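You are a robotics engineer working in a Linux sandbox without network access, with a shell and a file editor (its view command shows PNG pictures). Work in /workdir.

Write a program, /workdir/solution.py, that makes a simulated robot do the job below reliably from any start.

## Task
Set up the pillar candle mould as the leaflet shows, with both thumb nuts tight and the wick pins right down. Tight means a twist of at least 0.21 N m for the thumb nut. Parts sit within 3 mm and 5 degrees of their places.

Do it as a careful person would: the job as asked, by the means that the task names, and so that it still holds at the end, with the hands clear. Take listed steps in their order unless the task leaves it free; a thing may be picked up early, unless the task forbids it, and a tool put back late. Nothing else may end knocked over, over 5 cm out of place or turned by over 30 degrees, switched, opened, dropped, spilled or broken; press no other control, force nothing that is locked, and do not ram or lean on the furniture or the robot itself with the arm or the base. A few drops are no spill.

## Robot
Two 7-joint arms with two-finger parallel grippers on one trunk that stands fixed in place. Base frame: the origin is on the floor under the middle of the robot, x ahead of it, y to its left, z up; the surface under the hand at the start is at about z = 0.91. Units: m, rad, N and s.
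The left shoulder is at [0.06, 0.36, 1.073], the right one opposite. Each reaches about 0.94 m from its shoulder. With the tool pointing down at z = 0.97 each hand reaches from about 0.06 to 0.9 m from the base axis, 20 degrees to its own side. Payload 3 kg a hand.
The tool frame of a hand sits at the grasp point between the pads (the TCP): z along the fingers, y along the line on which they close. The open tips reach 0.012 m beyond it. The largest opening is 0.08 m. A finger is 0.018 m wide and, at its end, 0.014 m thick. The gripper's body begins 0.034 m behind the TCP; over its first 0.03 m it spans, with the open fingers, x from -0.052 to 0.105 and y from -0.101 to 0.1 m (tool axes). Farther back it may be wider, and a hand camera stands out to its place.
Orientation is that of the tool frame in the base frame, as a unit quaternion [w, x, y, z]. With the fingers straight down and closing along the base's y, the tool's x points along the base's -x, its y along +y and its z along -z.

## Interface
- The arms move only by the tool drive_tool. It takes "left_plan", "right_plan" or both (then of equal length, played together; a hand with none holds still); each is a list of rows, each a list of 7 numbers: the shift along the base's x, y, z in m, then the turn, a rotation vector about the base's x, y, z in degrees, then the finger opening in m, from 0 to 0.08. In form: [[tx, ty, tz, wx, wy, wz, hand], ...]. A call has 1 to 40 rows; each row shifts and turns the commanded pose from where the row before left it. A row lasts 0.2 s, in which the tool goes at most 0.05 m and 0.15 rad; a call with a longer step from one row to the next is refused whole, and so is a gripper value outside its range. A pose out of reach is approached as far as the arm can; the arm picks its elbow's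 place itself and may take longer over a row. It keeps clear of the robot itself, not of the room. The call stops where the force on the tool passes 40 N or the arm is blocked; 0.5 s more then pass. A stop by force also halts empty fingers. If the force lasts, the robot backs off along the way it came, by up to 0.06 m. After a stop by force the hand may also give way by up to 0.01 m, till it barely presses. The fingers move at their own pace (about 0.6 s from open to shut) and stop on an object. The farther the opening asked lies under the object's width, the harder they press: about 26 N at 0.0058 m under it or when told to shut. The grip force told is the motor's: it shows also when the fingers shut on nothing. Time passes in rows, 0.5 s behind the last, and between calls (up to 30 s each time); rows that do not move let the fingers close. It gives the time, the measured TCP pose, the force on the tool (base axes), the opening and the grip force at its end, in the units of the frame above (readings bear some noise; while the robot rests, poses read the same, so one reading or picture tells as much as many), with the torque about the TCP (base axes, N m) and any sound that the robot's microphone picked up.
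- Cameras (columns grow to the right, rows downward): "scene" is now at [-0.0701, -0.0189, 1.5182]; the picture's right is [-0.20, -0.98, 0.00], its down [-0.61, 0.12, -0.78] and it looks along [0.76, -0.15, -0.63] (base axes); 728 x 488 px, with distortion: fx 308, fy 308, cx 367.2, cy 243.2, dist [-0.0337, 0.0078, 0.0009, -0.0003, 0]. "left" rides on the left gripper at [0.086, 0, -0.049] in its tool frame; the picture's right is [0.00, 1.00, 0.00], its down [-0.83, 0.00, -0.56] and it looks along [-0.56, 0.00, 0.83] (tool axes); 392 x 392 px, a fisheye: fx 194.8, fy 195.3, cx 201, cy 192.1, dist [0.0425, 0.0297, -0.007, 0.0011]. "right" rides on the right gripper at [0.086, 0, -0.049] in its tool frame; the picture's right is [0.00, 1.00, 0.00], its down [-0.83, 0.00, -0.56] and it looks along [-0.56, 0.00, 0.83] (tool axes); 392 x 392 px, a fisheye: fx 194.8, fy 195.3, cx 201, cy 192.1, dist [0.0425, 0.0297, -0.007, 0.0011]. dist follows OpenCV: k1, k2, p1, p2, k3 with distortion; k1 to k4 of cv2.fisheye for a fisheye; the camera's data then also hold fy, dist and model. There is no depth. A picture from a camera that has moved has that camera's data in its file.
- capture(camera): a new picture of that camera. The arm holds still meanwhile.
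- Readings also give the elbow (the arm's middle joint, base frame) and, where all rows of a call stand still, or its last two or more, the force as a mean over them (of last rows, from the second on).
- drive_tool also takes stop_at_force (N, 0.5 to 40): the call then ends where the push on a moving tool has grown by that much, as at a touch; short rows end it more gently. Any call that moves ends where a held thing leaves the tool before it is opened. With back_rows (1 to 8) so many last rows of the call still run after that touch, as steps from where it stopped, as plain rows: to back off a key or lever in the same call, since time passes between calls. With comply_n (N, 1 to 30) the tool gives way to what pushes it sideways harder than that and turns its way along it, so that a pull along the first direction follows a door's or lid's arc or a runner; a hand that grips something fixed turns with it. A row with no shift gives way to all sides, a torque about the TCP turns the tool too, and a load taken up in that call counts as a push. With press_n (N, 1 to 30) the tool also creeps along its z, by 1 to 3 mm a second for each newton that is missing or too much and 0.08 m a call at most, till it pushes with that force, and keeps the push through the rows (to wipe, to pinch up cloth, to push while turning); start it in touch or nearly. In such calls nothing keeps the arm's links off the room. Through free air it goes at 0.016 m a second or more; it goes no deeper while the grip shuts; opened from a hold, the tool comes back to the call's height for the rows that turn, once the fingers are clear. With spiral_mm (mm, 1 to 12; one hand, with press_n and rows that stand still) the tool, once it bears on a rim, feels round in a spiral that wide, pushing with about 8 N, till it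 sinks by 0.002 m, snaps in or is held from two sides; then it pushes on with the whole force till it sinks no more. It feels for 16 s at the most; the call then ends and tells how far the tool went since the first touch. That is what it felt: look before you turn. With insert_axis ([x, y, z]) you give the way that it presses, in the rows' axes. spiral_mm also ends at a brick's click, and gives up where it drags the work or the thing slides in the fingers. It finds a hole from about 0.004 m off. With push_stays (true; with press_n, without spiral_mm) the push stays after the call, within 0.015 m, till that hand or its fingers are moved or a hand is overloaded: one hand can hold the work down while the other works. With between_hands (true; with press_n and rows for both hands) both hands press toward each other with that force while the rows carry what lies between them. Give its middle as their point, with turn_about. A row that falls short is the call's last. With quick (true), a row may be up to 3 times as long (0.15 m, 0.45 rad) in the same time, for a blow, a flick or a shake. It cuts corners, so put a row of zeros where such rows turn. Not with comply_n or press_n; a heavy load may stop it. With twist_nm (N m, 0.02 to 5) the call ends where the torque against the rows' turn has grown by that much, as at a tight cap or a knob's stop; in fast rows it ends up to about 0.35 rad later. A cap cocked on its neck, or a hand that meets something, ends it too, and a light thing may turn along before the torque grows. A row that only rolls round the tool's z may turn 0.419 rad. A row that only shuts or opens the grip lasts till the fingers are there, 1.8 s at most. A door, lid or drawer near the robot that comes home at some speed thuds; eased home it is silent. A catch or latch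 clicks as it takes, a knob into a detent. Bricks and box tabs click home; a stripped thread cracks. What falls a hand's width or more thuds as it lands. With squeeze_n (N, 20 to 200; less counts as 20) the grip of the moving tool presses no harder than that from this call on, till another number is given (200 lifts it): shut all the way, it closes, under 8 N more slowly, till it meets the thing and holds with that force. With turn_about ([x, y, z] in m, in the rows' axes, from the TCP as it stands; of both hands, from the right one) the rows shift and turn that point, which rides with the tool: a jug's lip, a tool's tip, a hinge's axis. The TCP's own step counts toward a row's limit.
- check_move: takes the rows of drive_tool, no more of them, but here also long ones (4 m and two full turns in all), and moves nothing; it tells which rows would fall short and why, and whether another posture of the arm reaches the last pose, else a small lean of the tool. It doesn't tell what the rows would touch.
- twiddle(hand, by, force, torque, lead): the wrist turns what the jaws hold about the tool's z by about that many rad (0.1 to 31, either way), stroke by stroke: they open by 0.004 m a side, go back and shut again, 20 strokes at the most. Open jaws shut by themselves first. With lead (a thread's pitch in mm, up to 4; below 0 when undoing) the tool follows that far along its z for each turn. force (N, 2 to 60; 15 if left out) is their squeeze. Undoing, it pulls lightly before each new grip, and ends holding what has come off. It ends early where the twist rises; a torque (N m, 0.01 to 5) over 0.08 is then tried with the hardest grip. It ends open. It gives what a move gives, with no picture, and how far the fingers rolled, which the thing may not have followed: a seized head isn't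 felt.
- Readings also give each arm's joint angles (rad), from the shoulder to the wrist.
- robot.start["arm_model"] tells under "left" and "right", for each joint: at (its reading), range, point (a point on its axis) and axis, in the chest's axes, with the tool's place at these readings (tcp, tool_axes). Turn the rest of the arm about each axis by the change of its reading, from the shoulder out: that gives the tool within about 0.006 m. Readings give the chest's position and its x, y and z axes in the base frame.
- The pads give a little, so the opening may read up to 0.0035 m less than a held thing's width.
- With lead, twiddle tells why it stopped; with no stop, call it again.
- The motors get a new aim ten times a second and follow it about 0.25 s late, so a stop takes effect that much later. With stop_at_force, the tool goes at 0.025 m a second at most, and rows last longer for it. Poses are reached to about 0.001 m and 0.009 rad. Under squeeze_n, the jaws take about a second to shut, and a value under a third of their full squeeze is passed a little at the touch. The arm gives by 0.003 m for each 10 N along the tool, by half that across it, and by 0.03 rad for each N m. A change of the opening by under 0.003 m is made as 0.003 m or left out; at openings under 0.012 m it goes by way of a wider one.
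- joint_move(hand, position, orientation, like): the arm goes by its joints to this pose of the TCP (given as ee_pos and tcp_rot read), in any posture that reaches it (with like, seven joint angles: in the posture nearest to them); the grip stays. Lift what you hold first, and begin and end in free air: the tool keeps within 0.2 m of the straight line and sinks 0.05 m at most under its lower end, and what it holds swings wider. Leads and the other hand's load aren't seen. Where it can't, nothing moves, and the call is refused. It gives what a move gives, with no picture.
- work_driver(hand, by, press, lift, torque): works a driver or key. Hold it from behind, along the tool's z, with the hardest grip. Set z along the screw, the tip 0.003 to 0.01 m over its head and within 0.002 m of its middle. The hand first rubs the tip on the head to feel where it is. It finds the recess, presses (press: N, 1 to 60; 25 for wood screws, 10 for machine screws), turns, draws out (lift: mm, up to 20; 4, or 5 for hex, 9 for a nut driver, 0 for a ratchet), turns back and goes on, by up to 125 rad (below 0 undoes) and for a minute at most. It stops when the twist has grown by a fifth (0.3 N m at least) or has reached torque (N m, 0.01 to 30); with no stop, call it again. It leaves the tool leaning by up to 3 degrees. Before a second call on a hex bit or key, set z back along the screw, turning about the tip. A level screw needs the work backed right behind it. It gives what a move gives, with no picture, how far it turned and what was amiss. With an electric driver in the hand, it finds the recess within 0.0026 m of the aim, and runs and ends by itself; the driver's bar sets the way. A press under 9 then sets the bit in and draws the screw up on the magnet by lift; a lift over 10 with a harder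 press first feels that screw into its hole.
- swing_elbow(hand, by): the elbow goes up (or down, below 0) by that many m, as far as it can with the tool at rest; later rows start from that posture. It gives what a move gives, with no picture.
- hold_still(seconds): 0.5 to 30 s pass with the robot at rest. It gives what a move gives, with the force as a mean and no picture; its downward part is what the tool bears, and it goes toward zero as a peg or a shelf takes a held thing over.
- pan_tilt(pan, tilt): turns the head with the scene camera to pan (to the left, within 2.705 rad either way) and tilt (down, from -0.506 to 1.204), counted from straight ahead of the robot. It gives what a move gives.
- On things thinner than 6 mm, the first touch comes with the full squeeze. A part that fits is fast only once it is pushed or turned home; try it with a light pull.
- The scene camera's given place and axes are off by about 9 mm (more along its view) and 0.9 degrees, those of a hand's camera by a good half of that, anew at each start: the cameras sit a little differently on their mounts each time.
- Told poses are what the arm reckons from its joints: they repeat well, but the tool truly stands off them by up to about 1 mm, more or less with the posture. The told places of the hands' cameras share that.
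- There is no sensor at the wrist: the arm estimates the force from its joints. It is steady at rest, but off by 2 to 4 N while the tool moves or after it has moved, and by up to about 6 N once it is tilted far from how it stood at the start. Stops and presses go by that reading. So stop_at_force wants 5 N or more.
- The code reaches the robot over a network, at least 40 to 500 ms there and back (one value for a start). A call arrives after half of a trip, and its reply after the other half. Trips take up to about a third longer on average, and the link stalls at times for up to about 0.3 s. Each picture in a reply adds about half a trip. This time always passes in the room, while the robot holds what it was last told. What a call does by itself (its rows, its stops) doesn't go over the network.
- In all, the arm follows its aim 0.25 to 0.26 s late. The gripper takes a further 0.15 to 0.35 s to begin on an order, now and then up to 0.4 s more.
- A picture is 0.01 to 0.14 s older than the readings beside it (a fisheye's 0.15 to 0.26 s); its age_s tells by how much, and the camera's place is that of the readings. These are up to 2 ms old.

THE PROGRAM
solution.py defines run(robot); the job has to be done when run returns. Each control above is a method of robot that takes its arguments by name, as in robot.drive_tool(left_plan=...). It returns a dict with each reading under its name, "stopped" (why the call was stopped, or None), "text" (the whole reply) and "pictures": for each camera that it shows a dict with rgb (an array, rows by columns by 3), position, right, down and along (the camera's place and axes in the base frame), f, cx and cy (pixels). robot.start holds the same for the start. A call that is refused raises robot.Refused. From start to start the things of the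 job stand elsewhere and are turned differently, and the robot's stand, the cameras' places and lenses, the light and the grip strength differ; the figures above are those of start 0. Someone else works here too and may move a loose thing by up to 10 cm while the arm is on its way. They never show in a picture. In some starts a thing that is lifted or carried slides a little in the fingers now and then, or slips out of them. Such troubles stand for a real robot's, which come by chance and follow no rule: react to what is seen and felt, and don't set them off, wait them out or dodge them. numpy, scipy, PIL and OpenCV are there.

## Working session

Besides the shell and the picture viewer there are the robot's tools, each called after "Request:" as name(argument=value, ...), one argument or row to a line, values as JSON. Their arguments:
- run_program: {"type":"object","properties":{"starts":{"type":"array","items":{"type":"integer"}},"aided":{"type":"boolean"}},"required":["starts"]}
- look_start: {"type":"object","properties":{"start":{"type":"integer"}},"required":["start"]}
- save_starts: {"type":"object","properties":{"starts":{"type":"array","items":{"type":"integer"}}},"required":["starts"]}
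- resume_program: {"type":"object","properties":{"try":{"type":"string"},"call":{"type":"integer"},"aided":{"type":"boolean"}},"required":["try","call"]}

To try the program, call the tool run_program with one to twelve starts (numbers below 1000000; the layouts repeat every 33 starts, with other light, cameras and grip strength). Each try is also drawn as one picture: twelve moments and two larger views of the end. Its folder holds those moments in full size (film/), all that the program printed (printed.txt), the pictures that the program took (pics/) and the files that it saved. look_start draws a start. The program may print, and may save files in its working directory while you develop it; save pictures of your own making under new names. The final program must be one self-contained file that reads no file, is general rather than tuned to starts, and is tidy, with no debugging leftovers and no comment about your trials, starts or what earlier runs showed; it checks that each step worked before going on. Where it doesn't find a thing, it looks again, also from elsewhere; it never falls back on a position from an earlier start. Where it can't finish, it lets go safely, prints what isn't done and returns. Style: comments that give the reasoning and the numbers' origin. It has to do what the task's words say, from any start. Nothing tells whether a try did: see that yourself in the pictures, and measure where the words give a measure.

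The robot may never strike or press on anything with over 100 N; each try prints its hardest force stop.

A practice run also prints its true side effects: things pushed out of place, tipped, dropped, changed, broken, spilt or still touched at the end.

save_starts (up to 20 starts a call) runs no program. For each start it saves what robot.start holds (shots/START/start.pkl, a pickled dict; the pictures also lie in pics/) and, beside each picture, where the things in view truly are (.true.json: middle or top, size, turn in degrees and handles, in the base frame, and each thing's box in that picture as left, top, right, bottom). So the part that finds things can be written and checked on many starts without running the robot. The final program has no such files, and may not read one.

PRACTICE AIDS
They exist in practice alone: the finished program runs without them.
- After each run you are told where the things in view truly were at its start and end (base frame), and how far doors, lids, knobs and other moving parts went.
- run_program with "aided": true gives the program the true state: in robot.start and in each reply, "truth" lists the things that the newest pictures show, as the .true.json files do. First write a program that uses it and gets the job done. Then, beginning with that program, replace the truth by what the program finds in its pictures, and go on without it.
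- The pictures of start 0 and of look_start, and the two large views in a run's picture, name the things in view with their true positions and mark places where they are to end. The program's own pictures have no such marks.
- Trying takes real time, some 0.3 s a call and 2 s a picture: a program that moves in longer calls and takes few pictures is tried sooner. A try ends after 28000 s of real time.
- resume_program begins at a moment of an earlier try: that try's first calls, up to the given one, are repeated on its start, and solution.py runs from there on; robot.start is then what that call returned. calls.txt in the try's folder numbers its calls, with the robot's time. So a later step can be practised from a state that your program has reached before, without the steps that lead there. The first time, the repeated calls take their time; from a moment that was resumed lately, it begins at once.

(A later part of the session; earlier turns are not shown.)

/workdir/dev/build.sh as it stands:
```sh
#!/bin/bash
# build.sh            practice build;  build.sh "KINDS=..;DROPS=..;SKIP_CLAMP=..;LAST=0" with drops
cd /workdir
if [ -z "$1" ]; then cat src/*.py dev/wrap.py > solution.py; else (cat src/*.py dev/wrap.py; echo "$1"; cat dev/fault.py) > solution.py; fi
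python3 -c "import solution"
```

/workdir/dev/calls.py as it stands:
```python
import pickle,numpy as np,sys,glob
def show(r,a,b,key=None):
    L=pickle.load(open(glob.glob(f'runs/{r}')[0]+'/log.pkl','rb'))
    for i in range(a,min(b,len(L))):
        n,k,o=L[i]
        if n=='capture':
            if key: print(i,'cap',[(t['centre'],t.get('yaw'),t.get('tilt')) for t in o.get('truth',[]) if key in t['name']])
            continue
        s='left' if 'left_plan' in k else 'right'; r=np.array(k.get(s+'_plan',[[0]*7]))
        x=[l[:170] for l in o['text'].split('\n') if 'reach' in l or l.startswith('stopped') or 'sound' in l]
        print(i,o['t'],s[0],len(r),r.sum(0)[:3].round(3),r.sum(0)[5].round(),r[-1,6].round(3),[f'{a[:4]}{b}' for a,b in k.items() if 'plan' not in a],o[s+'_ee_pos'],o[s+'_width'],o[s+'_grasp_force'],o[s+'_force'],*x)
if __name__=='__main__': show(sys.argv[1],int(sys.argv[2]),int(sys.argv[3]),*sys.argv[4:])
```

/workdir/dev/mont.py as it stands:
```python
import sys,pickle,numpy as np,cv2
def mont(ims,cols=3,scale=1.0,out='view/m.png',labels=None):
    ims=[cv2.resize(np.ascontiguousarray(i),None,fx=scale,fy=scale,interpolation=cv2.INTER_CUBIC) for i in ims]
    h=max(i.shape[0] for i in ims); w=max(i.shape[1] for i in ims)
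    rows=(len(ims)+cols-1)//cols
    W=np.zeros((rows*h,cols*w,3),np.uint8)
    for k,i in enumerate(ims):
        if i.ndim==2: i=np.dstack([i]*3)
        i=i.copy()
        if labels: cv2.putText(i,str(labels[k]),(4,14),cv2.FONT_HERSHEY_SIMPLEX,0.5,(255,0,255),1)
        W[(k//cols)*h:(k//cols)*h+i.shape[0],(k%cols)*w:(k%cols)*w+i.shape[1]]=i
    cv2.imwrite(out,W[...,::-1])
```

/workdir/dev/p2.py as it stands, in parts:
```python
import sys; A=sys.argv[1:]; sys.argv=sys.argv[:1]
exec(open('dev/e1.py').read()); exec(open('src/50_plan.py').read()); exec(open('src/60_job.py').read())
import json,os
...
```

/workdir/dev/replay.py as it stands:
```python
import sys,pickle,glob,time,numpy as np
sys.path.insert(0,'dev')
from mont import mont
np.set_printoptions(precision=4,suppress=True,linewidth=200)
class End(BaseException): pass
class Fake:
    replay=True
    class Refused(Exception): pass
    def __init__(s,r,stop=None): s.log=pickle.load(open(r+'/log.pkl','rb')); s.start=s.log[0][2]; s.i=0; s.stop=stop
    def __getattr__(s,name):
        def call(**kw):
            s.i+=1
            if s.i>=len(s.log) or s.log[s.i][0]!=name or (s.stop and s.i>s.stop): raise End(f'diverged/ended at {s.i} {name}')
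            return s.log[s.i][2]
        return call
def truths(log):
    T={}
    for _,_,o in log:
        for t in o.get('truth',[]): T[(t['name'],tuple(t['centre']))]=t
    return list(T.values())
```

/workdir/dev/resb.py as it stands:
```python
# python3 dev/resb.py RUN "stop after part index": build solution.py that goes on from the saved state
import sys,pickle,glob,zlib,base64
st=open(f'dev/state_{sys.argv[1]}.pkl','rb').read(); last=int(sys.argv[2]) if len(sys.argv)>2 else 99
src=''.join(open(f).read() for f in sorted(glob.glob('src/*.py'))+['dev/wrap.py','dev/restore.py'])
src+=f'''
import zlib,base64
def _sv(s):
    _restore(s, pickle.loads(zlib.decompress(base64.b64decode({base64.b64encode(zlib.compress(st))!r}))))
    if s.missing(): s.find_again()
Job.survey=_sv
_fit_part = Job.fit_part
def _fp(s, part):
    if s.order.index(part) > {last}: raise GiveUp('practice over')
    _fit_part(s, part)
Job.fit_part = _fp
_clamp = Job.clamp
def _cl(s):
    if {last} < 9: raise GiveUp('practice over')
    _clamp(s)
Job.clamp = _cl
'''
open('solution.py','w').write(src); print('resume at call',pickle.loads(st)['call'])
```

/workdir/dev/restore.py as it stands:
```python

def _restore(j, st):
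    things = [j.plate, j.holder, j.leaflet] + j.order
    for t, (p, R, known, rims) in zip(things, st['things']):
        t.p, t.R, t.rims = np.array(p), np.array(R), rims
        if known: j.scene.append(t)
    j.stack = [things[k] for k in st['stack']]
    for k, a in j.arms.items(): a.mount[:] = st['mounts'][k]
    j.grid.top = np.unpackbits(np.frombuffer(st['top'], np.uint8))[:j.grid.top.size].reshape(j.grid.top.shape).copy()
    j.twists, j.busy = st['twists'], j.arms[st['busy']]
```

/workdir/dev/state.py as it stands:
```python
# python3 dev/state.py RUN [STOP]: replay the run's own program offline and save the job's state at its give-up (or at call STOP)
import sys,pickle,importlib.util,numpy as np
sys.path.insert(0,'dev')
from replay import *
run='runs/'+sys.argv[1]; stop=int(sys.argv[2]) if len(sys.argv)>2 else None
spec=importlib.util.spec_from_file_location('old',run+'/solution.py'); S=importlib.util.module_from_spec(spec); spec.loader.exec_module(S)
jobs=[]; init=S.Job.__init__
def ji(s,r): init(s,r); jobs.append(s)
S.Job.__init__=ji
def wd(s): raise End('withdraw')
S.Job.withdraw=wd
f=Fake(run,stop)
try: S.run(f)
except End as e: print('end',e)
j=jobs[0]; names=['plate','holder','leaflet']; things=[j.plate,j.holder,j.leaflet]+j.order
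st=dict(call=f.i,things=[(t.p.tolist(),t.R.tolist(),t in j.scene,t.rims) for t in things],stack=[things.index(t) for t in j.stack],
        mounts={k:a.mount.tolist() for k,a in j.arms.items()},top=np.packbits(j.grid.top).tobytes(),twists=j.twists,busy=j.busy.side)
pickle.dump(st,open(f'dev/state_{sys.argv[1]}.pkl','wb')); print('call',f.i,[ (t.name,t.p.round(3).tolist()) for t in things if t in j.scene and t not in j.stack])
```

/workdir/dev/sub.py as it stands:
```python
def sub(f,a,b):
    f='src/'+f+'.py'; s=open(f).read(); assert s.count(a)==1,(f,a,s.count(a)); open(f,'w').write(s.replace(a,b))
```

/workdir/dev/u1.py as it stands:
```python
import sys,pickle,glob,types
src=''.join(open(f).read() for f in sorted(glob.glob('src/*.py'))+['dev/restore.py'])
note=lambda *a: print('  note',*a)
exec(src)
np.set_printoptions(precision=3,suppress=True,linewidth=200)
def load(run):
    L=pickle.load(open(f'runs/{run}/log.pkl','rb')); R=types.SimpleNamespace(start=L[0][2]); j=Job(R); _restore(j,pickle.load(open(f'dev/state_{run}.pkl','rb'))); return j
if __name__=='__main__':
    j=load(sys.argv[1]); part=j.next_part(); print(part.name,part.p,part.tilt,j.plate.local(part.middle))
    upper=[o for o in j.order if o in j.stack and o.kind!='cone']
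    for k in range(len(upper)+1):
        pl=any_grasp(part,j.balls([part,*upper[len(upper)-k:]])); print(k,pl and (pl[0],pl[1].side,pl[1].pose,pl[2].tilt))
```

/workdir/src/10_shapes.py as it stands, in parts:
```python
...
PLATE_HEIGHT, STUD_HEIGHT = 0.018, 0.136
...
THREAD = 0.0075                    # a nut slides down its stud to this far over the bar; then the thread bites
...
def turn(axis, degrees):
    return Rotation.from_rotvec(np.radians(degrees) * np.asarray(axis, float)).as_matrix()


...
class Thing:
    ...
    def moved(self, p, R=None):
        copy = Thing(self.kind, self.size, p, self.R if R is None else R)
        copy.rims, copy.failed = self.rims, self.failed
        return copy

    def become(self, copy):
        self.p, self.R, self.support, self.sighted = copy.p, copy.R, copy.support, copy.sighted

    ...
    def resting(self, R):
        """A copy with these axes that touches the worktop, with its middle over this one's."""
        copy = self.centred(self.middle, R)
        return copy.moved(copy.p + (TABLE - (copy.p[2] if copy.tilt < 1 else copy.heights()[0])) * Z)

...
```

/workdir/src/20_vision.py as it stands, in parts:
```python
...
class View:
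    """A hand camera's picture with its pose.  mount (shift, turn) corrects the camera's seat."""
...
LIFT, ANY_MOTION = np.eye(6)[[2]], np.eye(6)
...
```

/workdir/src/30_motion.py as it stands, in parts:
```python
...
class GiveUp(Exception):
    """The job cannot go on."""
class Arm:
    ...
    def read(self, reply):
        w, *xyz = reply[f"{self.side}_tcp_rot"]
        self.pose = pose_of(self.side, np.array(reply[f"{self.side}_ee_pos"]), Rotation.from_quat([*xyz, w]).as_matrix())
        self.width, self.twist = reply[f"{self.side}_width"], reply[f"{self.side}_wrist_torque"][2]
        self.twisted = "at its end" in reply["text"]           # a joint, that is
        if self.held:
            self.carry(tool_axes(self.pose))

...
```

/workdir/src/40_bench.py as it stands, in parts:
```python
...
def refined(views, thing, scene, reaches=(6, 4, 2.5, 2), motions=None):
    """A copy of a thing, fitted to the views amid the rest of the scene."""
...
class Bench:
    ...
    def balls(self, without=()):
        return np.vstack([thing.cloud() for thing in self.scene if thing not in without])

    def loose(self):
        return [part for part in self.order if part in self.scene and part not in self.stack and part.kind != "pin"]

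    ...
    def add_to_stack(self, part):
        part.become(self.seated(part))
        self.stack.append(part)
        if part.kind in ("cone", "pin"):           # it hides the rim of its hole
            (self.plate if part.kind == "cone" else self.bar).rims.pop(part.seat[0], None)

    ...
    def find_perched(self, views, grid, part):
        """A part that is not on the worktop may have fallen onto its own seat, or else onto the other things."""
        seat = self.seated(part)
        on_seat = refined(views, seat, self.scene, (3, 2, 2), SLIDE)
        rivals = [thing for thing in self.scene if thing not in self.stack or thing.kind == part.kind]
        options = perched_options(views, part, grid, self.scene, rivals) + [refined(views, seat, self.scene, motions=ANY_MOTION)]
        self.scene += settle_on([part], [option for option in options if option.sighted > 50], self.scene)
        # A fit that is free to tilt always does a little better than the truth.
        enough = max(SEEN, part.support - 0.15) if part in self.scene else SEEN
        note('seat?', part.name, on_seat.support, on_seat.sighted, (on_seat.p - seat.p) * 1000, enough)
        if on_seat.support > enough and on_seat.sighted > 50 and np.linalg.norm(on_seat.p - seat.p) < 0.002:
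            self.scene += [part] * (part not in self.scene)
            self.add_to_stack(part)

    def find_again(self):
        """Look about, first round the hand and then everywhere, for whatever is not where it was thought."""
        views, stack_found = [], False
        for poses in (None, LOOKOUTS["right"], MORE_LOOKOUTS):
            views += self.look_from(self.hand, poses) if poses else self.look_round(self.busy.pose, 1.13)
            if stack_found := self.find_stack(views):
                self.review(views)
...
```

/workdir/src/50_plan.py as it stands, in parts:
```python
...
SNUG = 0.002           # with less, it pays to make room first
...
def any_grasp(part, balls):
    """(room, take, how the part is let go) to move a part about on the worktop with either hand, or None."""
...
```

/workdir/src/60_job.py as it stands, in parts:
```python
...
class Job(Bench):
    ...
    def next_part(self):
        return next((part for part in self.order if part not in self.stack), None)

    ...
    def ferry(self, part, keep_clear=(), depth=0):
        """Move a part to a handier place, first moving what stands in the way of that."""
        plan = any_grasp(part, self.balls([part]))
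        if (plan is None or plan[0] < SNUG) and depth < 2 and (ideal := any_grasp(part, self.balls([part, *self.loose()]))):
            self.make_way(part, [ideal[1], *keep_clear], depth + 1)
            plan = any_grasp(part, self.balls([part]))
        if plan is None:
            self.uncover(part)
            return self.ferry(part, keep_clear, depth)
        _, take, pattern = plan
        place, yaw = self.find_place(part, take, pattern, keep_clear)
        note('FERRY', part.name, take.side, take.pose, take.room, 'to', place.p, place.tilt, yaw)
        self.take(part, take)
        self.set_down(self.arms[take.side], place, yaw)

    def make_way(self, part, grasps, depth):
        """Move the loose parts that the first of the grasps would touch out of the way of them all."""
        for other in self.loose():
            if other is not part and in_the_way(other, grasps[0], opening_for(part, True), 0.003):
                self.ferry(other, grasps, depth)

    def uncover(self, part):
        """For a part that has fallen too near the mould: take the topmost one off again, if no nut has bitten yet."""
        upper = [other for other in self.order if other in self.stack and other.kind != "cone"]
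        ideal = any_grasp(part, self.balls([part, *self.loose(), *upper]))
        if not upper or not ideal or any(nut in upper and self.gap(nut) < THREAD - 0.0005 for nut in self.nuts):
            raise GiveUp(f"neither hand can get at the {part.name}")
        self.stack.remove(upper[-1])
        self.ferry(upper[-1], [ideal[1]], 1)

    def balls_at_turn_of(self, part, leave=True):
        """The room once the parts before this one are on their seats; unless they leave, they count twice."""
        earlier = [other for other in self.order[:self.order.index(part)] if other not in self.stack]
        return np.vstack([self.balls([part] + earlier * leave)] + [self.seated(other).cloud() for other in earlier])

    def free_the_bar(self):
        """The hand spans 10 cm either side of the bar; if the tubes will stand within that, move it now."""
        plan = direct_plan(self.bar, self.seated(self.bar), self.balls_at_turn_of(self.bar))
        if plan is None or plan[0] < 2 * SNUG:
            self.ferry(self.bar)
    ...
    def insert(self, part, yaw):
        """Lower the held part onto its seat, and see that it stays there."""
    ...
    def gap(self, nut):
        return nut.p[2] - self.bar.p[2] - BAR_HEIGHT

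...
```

```bash
cd /workdir && export OMP_NUM_THREADS=1 && cat > /tmp/u3.py <<'E'
import sys; __name__='x'; exec(open('dev/u1.py').read())
def views_of(run,j,a,b):
    L=pickle.load(open(f'runs/{run}/log.pkl','rb')); V=[]
    for i in range(a,b+1):
        n,k,o=L[i]
        if n=='capture':
            s=k['camera']; p=L[i-1][2]; V.append(View(o['pictures'][s],np.array(p[s+'_ee_pos']),p[s+'_width'],j.arms[s].mount))
    return V
j=load('044_start10'); part=j.next_part(); known=[t for t in j.scene if t is not part]
for a,b in ((425,433),(434,443)):
    V=views_of('044_start10',j,a,b)
    c=refined(V,part,j.scene,motions=ANY_MOTION); print('free',c.support,c.sighted,c.tilt,c.middle)
    for tilt in (0,180):
        f=part.resting(turn(X,tilt)); c=refined(V,f.moved(f.p+PLATE_HEIGHT*Z),known); print(tilt,c.support,c.sighted,c.middle)
j=load('044_start7') if glob.glob('dev/state_044_start7.pkl') else None
E
python3 /tmp/u3.py; timeout 500 python3 dev/state.py 044_start7 413 | tail -3;  python3 - <<'E'
import pickle,sys
sys.path.insert(0,'dev')
from mont import mont
L=pickle.load(open('runs/044_start7/log.pkl','rb'))
ims=[(i,list(o['pictures'].values())[0]['rgb']) for i,(n,k,o) in enumerate(L) if n=='capture' and 405<i<=427]
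mont([m[40:330,50:340] for i,m in ims[:8]],4,1.2,labels=[i for i,m in ims])
print([t for t in L[413][2]['truth'] if 'medium mould' in t['name'] or 'plate' in t['name']])
E
```

```text
free 0.9313725490196079 102.0 20.79607428047442 [ 0.658 -0.291  0.939]
0 0.8811881188118812 101.0 [ 0.658 -0.291  0.938]
180 0.8316831683168316 101.0 [ 0.658 -0.291  0.934]
free 0.9485294117647058 136.0 35.7994149469272 [ 0.658 -0.292  0.939]
0 0.9097744360902256 133.0 [ 0.658 -0.292  0.938]
180 0.6923076923076923 130.0 [ 0.658 -0.291  0.934]
Trying again: the medium tube slipped out of the fingers.
end diverged/ended at 414 drive_tool
call 414 [('holder', [0.757, -0.341, 0.91]), ('leaflet', [0.852, -0.2, 0.91]), ('wide tube', [0.527, -0.016, 0.91]), ('bar', [0.624, -0.416, 0.91]), ('nut', [0.603, -0.317, 0.91]), ('nut', [0.654, -0.514, 0.91]), ('pin', [0.739, -0.38, 0.916]), ('pin', [0.755, -0.344, 0.916]), ('pin', [0.776, -0.296, 0.916])]
[{'name': 'mould plate', 'centre': [0.633, -0.149, 0.978], 'size': [0.25, 0.084, 0.136], 'yaw': 84.0, 'tilt': 0, 'foot_top_z': [0.91, 1.046]}, {'name': 'medium mould tube', 'centre': [0.645, -0.04, 0.978], 'size': [0.049, 0.049, 0.08], 'yaw': 53.0, 'tilt': 20, 'foot_top_z': [0.929, 1.027]}]
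```

View /workdir/view/m.png

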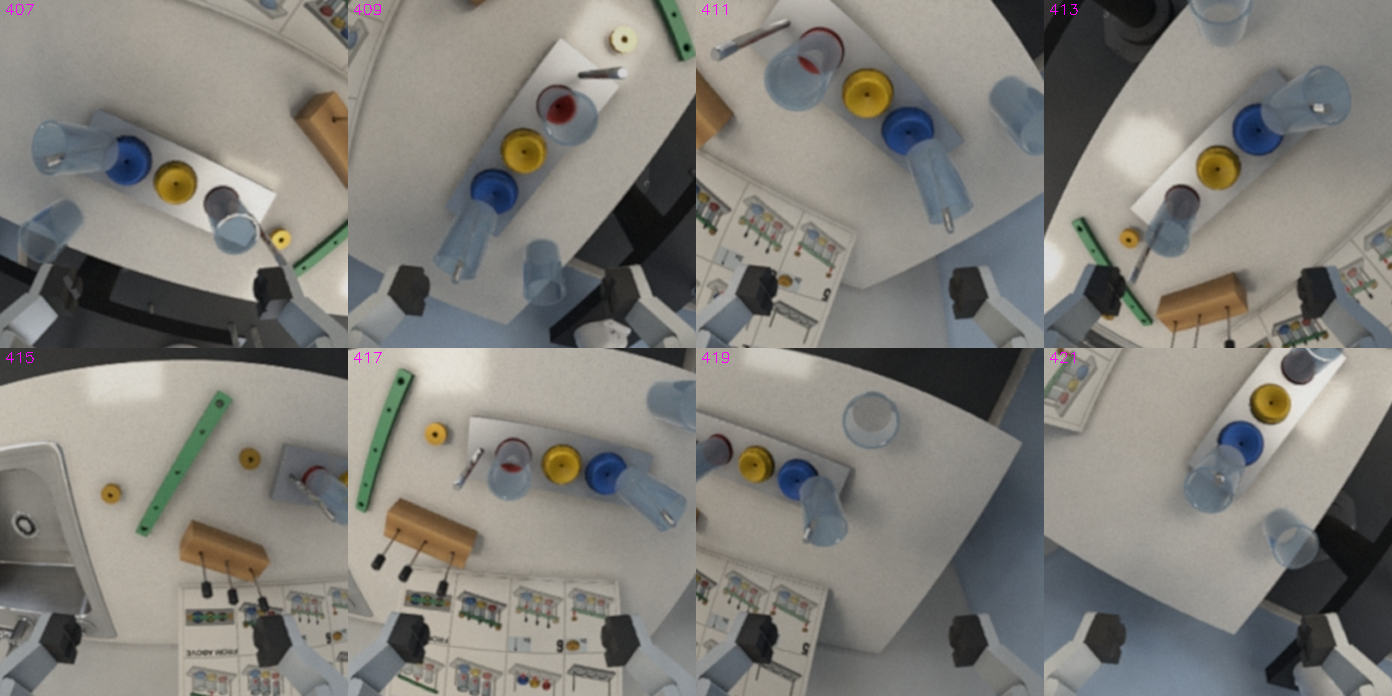

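```bash
cd /workdir && export OMP_NUM_THREADS=1 && cat > /tmp/ed.py <<'E'
exec(open('dev/sub.py').read())
sub('40_bench', """            self.scene += [part] * (part not in self.scene)
            self.add_to_stack(part)
""", """            self.scene += [part] * (part not in self.scene)
            self.add_to_stack(part)
        elif part in self.scene and part.kind == "nut":        # so stubby an outline says little of the tilt
            known = [thing for thing in self.scene if thing is not part]
            flats = [part.resting(turn(X, tilt)) for tilt in (0, 180)]
            on_plate = min((refined(views, flat.moved(flat.p + PLATE_HEIGHT * Z), known) for flat in flats), key=doubt)
            if on_plate.support > enough:
                part.become(on_plate)
""")
import pickle
st=pickle.load(open('dev/state_044_start10.pkl','rb'))
T=st['things']; p,R,k,r=T[10]; print(p); T[10]=([p[0],p[1],p[2]+0.0005],R,k,r); p,R,k,r=T[11]; T[11]=(p,R,False,r)
pickle.dump(st,open('dev/state_044_start10.pkl','wb'))
E
python3 /tmp/ed.py; python3 dev/resb.py 044_start10 8 && python3 -c "import solution"
```

```text
[0.6778657797225662, -0.06815472474043567, 1.0349999999999369]
resume at call 443
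```

Request:
resume_program(
  try="044_start10",
  call=443,
  aided=true,
)

```text
start 10: the program ran to its end; ended at 2199 s after 644 calls; force stops 2, the hardest at 40 N; side effects: none; picture: runs/047_start10/film.png
truly, at the start (base frame, m): mould plate middle [0.678, -0.175, 0.978], turned -90.0 degrees; red silicone cone middle [0.655, 0.013, 0.922], turned -30.0 degrees; narrow mould tube middle [0.587, 0.109, 0.95], turned 39.0 degrees; yellow silicone cone middle [0.797, -0.203, 0.922], turned 62.0 degrees; medium mould tube middle [0.704, 0.148, 0.95], turned -163.0 degrees; blue silicone cone middle [0.572, 0.026, 0.922], turned 108.0 degrees; wide mould tube middle [0.749, 0.06, 0.95], turned -51.0 degrees; clamp bar middle [0.525, -0.197, 0.916], turned -81.0 degrees; wick pin middle [0.763, -0.386, 0.977], turned 11.0 degrees; wick pin middle [0.772, -0.435, 0.977], turned 11.0 degrees; wick pin middle [0.78, -0.477, 0.977], turned 11.0 degrees; thumb nut middle [0.635, -0.36, 0.917], turned -159.0 degrees; thumb nut middle [0.563, -0.493, 0.917], turned 153.0 degrees; pin holder middle [0.772, -0.433, 0.932], turned -79.0 degrees
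truly, at the end (base frame, m): mould plate middle [0.67, -0.173, 0.978], turned -92.0 degrees; red silicone cone middle [0.673, -0.109, 0.934], turned 117.0 degrees; narrow mould tube middle [0.673, -0.109, 0.976], turned -100.0 degrees; yellow silicone cone middle [0.671, -0.173, 0.934], turned -24.0 degrees; medium mould tube middle [0.67, -0.173, 0.976], turned 29.0 degrees; blue silicone cone middle [0.667, -0.237, 0.934], turned 40.0 degrees; wide mould tube middle [0.667, -0.237, 0.976], turned 158.0 degrees; clamp bar middle [0.671, -0.173, 1.022], turned -93.0 degrees; wick pin middle [0.763, -0.386, 0.977], turned 11.0 degrees; wick pin middle [0.772, -0.435, 0.977], turned 11.0 degrees; wick pin middle [0.78, -0.477, 0.977], turned 11.0 degrees; thumb nut middle [0.675, -0.067, 1.043], turned -125.0 degrees; thumb nut middle [0.666, -0.279, 1.043], turned 158.0 degrees
truly, parts that move: sink unit cupboard door turns from 0 (shut) to 94 (open) degrees: 0 at the start, 0 to 0 on the way, 0 at the end
Trying again: the hand did not get where it was sent.
Trying again: the hand did not get where it was sent.
Trying again: the fingers did not close on the nut.
Trying again: the nut slipped out of the fingers.
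Stopping: practice over.
Not done: pin, pin, pin, tightening the nuts
```

```bash
cd /workdir && grep -v -E " (stack|sight|held|hold|identify|seat\?|find stack) " runs/047_start10/notes.txt | cut -c1-190 | head -90
```

```text
 964.6 #19 closer nut 0.9357 140 [0.6578,-0.2916,0.9375] 0
 964.6 #19 FERRY nut right [0.6777,-0.0682,1.0509,70.2881,10.,0.] 0.01 to [0.64,0.048,0.91] 0 80.12
 991.1 #30 grip nut right 0.01 [70.2881,10.,0.] 0.0285
1003.6 #37 stop stopped in row 4 (right hand): the force on the tool changed 
1003.6 #37 set down nut [0.64,0.048,0.91] 0 0.0006005
1007.4 #40 FERRY bar right [0.6779,-0.1742,1.0314,90.1244,10.,0.] 0.01 to [0.544,-0.176,0.91] 0 90
1027.6 #51 grip bar right 0.01 [90.3069,10.,0.] 0.0198
1040.4 #58 stop stopped in row 3 (right hand): the force on the tool changed 
1040.4 #58 set down bar [0.544,-0.176,0.91] 0 0.001702
1044.2 #61 FERRY nut right [0.6578,-0.2916,0.945,-68.4713,40.,0.] -0.001403 to [0.656,-0.4,0.91] 0 -110.8
1056.2 #63 stop stopped in row 27 (right hand): the force on the tool passed 
1056.2 #63 MISHAP the hand did not get where it was sent
1101.6 #84 grip bar right 0.004637 [89.949,10.,0.] 0.0198
1124.0 #98 rubs 1.3
1128.4 #100 rubs 1.2
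1132.7 #102 rubs 1.1
1137.3 #104 stop stopped in row 3 (right hand): the force on the tool changed 
1137.3 #104 insert bar [0.,0.] short -0.1004 [0.3598,0.1874]
1141.1 #107 PLACED bar 1.355 0.8487 119
1159.1 #118 grip nut right 0.01 [80.0658,0.,0.] 0.0288
1178.4 #131 insert nut [0.,0.] short -0.09922 [-0.6106,1.1225]
1182.6 #134 PLACED nut 0.1151 0.9516 62
1182.6 #134 FERRY nut right [0.6762,-0.0675,1.0509,70.3922,10.,0.] 0.01 to [0.64,0.048,0.91] 0 80.12
1201.7 #144 grip nut right 0.01 [70.3922,10.,0.] 0.0285
1213.7 #151 stop stopped in row 3 (right hand): the force on the tool changed 
1213.7 #151 set down nut [0.64,0.048,0.91] 0 0.0005998
1217.7 #154 FERRY bar right [0.6776,-0.1735,1.0314,90.7095,10.,0.] 0.01 to [0.544,-0.176,0.91] 0 90
1238.3 #165 grip bar right 0.01 [90.6305,10.,0.] 0.0198
1251.4 #172 stop stopped in row 4 (right hand): the force on the tool changed 
1251.4 #172 set down bar [0.544,-0.176,0.91] 0 -0.0001018
1255.3 #175 FERRY nut right [0.6585,-0.2944,0.9448,-76.4575,45.,0.] -0.001598 to [0.64,-0.4,0.91] 0 -98.95
1267.7 #177 stop stopped in row 28 (right hand): the force on the tool passed 
1267.7 #177 MISHAP the hand did not get where it was sent
1313.4 #198 grip bar right 0.004812 [89.673,10.,0.] 0.0198
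1333.4 #211 stop stopped in row 5 (right hand): the force on the tool changed 
1333.4 #211 rubs 12.3
1338.0 #213 stop stopped in row 4 (right hand): the force on the tool changed 
1338.0 #213 rubs 12
1343.3 #215 insert bar [0.,0.] short 0.2 [0.0402,0.0504]
1347.1 #218 PLACED bar 1.27 0.8908 119
1365.1 #229 grip nut right 0.01 [80.0539,0.,0.] 0.0288
1384.3 #242 insert nut [0.,0.] short -0.1998 [-0.3752,1.1599]
1388.1 #245 PLACED nut 0.1952 0.9032 62
1388.1 #245 FERRY nut right [0.6752,-0.0659,1.0509,70.5487,10.,0.] 0.01 to [0.64,0.048,0.91] 0 80.12
1408.1 #255 grip nut right 0.01 [70.5487,10.,0.] 0.0288
1420.3 #262 stop stopped in row 4 (right hand): the force on the tool changed 
1420.3 #262 set down nut [0.64,0.048,0.91] 0 0.0005002
1424.1 #265 FERRY bar right [0.6769,-0.1719,1.0314,90.9376,10.,0.] 0.01 to [0.528,-0.176,0.91] 0 90
1445.2 #276 grip bar right 0.01 [90.7442,10.,0.] 0.0198
1458.2 #283 stop stopped in row 4 (right hand): the force on the tool changed 
1458.2 #283 set down bar [0.528,-0.176,0.91] 0 0.0001007
1462.1 #286 FERRY nut right [0.6589,-0.2928,0.9446,-72.3179,50.,0.] -0.001684 to [0.576,-0.368,0.91] 0 -35.89
1516.3 #297 grip nut right -0.001684 [-72.3179,50.,0.] 0.0363
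1518.5 #298 MISHAP the fingers did not close on the nut
1562.2 #317 grip bar right 0.01 [89.581,10.,0.] 0.0198
1582.0 #329 insert bar [0.,0.] short 0.1001 [-0.2196,-0.4051]
1585.7 #332 PLACED bar 1.726 0.8908 119
1604.0 #343 grip nut right 0.01 [80.0862,0.,0.] 0.0288
1623.2 #356 stop stopped in row 5 (right hand): the force on the tool changed 
1623.2 #356 insert nut [0.,0.] short -0.3003 [-0.4361,0.3921]
1627.0 #359 PLACED nut 0.1166 0.9355 62
1627.0 #359 FERRY nut right [0.6749,-0.0667,1.0509,70.5036,10.,0.] 0.01 to [0.64,0.048,0.91] 0 80.12
1643.7 #367 grip nut right 0.01 [70.5036,10.,0.] 0.0288
1655.8 #374 stop stopped in row 4 (right hand): the force on the tool changed 
1655.8 #374 set down nut [0.64,0.048,0.91] 0 0.0001999
1659.6 #377 FERRY bar right [0.6734,-0.1727,1.0314,89.2154,10.,0.] 0.01 to [0.528,-0.176,0.91] 0 90
1680.4 #388 grip bar right 0.01 [88.807,10.,0.] 0.0198
1693.5 #395 stop stopped in row 4 (right hand): the force on the tool changed 
1693.5 #395 set down bar [0.528,-0.176,0.91] 0 9.929e-05
1697.5 #398 FERRY wide tube right [0.6726,-0.2366,1.0064,56.3854,10.,0.] 0.01 to [0.656,-0.416,0.91] 0 39.63
1719.7 #409 grip wide tube right 0.01 [56.3854,10.,0.] 0.0549
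1728.6 #414 stop stopped in row 4 (right hand): the force on the tool changed 
1729.9 #415 stop stopped in row 2 (right hand): the force on the tool changed 
1729.9 #415 set down wide tube [0.656,-0.416,0.91] 0 0.0203
1733.8 #418 FERRY nut right [0.6549,-0.2888,0.9449,-96.1763,30.,0.] 0.003793 to [0.56,-0.368,0.91] 0 96.08
1755.7 #429 grip nut right 0.003793 [-96.1763,30.,0.] 0.0295
1766.0 #433 MISHAP the nut slipped out of the fingers
1817.2 #453 closer nut 0.9835 242 [0.5479,-0.3707,0.9155] 180
1838.0 #464 grip wide tube right 0.01 [39.6468,10.,0.] 0.0546
1858.2 #477 insert wide tube [0.,0.] short 0.4018 [-0.7819,-0.4129]
1861.7 #480 PLACED wide tube -0.003511 0.6136 132
1881.8 #493 grip bar right 0.01 [89.9513,10.,0.] 0.0198
1904.1 #507 insert bar [0.,0.] short -0.1997 [0.3166,-0.2669]
1907.7 #510 PLACED bar 0.6825 0.8739 119
1926.0 #521 grip nut right 0.01 [80.0668,0.,0.] 0.0288
1945.3 #534 insert nut [0.,0.] short -0.4999 [-0.3301,1.2562]
1949.1 #537 PLACED nut 0.1274 0.9677 62
1949.1 #537 FERRY nut left [0.5465,-0.368,0.9264,-61.2667,-30.,0.] 0.009658 to [0.5416,-0.3589,0.9286] 97.5 -255
1974.5 #547 grip nut left 0.009658 [-61.2667,-30.,0.] 0.0282
1991.4 #553 set down nut [0.5416,-0.3589,0.9286] 97.5 0.00101
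```

```bash
cd /workdir && export OMP_NUM_THREADS=1 && python3 dev/calls.py 047_start10 409 419 "wide mould" | cut -c1-330; python3 dev/calls.py 047_start10 61 66 | cut -c1-400; python3 dev/calls.py 047_start10 428 434 thumb| cut -c1-400
```

```text
409 1719.7 r 3 [0. 0. 0.] 0.0 0.0 ['sque30'] [0.6719, -0.2369, 1.0066] 0.0549 28.7 [-0.8, 0.6, -1.7]
410 cap [([0.672, -0.237, 0.976], 159.0, 0)]
411 1721.3 r 2 [0.   0.   0.02] 0.0 0.0 [] [0.6718, -0.2366, 1.0269] 0.0555 0.0 [0.4, 2.4, -2.0]
412 1723.3 r 6 [0.    0.    0.124] 0.0 0.0 [] [0.6713, -0.2368, 1.1507] 0.0542 29.3 [-1.1, 0.5, -2.2]
413 1727.0 r 15 [-0.016 -0.18  -0.141] -17.0 0.0 [] [0.656, -0.4159, 1.0097] 0.0542 29.3 [-1.3, 0.4, -4.0]
414 1728.6 r 7 [ 0.    -0.    -0.021] 0.0 0.0 ['stop7'] [0.6564, -0.4167, 1.0009] 0.0542 29.7 [-0.2, 0.6, -1.5] stopped in row 4 (right hand): the force on the tool changed by as much as was asked; the commanded pose now lies on the row's line, as far along as the tool got
415 1729.9 r 5 [-0.     0.    -0.012] -0.0 0.0 ['stop7'] [0.6564, -0.4167, 1.0009] 0.0542 29.1 [-1.2, 0.3, -1.1] stopped in row 2 (right hand): the force on the tool changed by as much as was asked; the commanded pose now lies on the row's line, as far along as the tool got
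416 1731.7 r 3 [0. 0. 0.] 0.0 0.067 [] [0.6563, -0.4168, 1.0009] 0.067 0.1 [-1.5, 1.1, -1.7]
417 1733.8 r 7 [0.   0.   0.05] 0.0 0.067 [] [0.6564, -0.4167, 1.0502] 0.067 0.1 [-0.4, 0.2, -2.5]
418 cap [([0.657, -0.416, 0.95], 141.0, 0)]
62 1050.0 r 6 [0.    0.    0.109] 0.0 0.031 [] [0.544, -0.1758, 1.0857] 0.0307 0.0 [0.5, 0.5, -1.3]
63 1056.2 r 31 [ 0.113 -0.116 -0.113] -159.0 0.051 [] [0.6598, -0.2943, 1.0568] 0.0518 0.1 [-1.3, 0.6, -2.5] stopped in row 27 (right hand): the force on the tool passed its limit at 40 N (the readings are from after the stop); the commanded pose is now the measured one
64 1057.6 r 3 [0.   0.   0.03] 0.0 0.051 [] [0.6598, -0.294, 1.0868] 0.0518 0.0 [-3.0, 0.2, -1.6]
65 1066.0 r 38 [0.    0.    0.043] 255.0 0.08 [] [0.6595, -0.2944, 1.1309] 0.0797 0.0 [0.6, 0.5, 0.5]
428 1753.3 r 3 [-0.001  0.     0.   ] 0.0 0.051 [] [0.6548, -0.2899, 0.9449] 0.0512 0.0 [-2.4, -0.1, -0.6]
429 1755.7 r 3 [0. 0. 0.] 0.0 0.0 ['sque30'] [0.6558, -0.2913, 0.9454] 0.0295 29.6 [-0.9, -3.7, -0.6]
430 cap [([0.641, 0.046, 0.917], -115.0, 0), ([0.656, -0.293, 0.936], 174.0, 1)]
431 1757.2 r 2 [0.   0.   0.02] 0.0 0.0 [] [0.6545, -0.291, 0.9645] 0.0295 29.4 [-1.7, -1.6, -1.8]
432 1759.5 r 7 [0.    0.    0.132] 0.0 0.0 [] [0.6544, -0.2899, 1.0978] 0.0295 29.5 [-0.6, 0.9, -3.4]
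433 1766.0 r 36 [-0.094 -0.082 -0.14 ] 192.0 0.0 [] [0.5613, -0.3707, 1.0893] 0.0081 0.0 [-1.0, -0.6, -1.2] stopped in row 29 (right hand): the held thing left the tool; the commanded pose is now the measured one
```

```bash
cd /workdir && export OMP_NUM_THREADS=1 && cat > /tmp/ed.py <<'E'
exec(open('dev/sub.py').read())
sub('60_job', """        if (plan is None or plan[0] < SNUG) and depth < 2 and (ideal := any_grasp(part, self.balls([part, *self.loose()]))):
            self.make_way(part, [ideal[1], *keep_clear], depth + 1)
            plan = any_grasp(part, self.balls([part]))
        if plan is None:
            self.uncover(part)
            return self.ferry(part, keep_clear, depth)
""", """        if (plan is None or plan[0] < SNUG) and depth < 2 and (ideal := self.uncover(part)):
            self.make_way(part, [ideal[1], *keep_clear], depth + 1)
            plan = any_grasp(part, self.balls([part]))
        if plan is None:
            raise GiveUp(f"neither hand can get at the {part.name}")
""")
s=open('src/60_job.py').read()
a=s.index("    def uncover(self, part):"); b=s.index("    def balls_at_turn_of(self")
s=s[:a]+'''    def uncover(self, part):
        """The best way to move a part, were the loose ones gone, or None.

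        If it has fallen too near the mould for that, the mould comes apart again from the top, unless a nut has bitten.
        """
        def best(without=()):
            return any_grasp(part, self.balls([part, *self.loose(), *without]))

        bitten = any(nut in self.stack and self.gap(nut) < THREAD - 0.0005 for nut in self.nuts)
        while (plan := best()) is None or plan[0] < 0:
            upper = [other for other in self.order if other in self.stack and other.kind != "cone"]
            if bitten or not upper or not (bare := best(upper)) or (plan and bare[0] < plan[0] + SNUG):
                break
            self.stack.remove(upper[-1])
            self.ferry(upper[-1], [bare[1]], 1)
        return plan

'''+s[b:]
open('src/60_job.py','w').write(s)
E
python3 /tmp/ed.py; python3 dev/resb.py 044_start10 8 && python3 -c "import solution"
```

```text
resume at call 443
```

Request:
resume_program(
  try="044_start10",
  call=443,
  aided=true,
)

```text
start 10: the program ran to its end; ended at 1344 s after 239 calls; force stops 0; side effects: none; picture: runs/048_start10/film.png
truly, at the start (base frame, m): mould plate middle [0.678, -0.175, 0.978], turned -90.0 degrees; red silicone cone middle [0.655, 0.013, 0.922], turned -30.0 degrees; narrow mould tube middle [0.587, 0.109, 0.95], turned 39.0 degrees; yellow silicone cone middle [0.797, -0.203, 0.922], turned 62.0 degrees; medium mould tube middle [0.704, 0.148, 0.95], turned -163.0 degrees; blue silicone cone middle [0.572, 0.026, 0.922], turned 108.0 degrees; wide mould tube middle [0.749, 0.06, 0.95], turned -51.0 degrees; clamp bar middle [0.525, -0.197, 0.916], turned -81.0 degrees; wick pin middle [0.763, -0.386, 0.977], turned 11.0 degrees; wick pin middle [0.772, -0.435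, 0.977], turned 11.0 degrees; wick pin middle [0.78, -0.477, 0.977], turned 11.0 degrees; thumb nut middle [0.635, -0.36, 0.917], turned -159.0 degrees; thumb nut middle [0.563, -0.493, 0.917], turned 153.0 degrees; pin holder middle [0.772, -0.433, 0.932], turned -79.0 degrees
truly, at the end (base frame, m): mould plate middle [0.674, -0.173, 0.978], turned -92.0 degrees; red silicone cone middle [0.676, -0.109, 0.934], turned 117.0 degrees; narrow mould tube middle [0.676, -0.109, 0.976], turned -100.0 degrees; yellow silicone cone middle [0.674, -0.174, 0.934], turned -23.0 degrees; medium mould tube middle [0.674, -0.174, 0.976], turned 29.0 degrees; blue silicone cone middle [0.671, -0.237, 0.934], turned 40.0 degrees; wide mould tube middle [0.671, -0.237, 0.976], turned 159.0 degrees; clamp bar middle [0.673, -0.173, 1.022], turned -92.0 degrees; wick pin middle [0.763, -0.386, 0.977], turned 11.0 degrees; wick pin middle [0.772, -0.435, 0.977], turned 11.0 degrees; wick pin middle [0.78, -0.477, 0.977], turned 11.0 degrees; thumb nut middle [0.677, -0.067, 1.043], turned -125.0 degrees; thumb nut middle [0.67, -0.279, 1.043], turned 6.0 degrees
truly, parts that move: sink unit cupboard door turns from 0 (shut) to 94 (open) degrees: 0 at the start, 0 to 0 on the way, 0 at the end
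Stopping: practice over.
Not done: pin, pin, pin, tightening the nuts
```

```bash
cd /workdir && dev/build.sh && cp -r src bak/src_049
```

```text
(no output)
```

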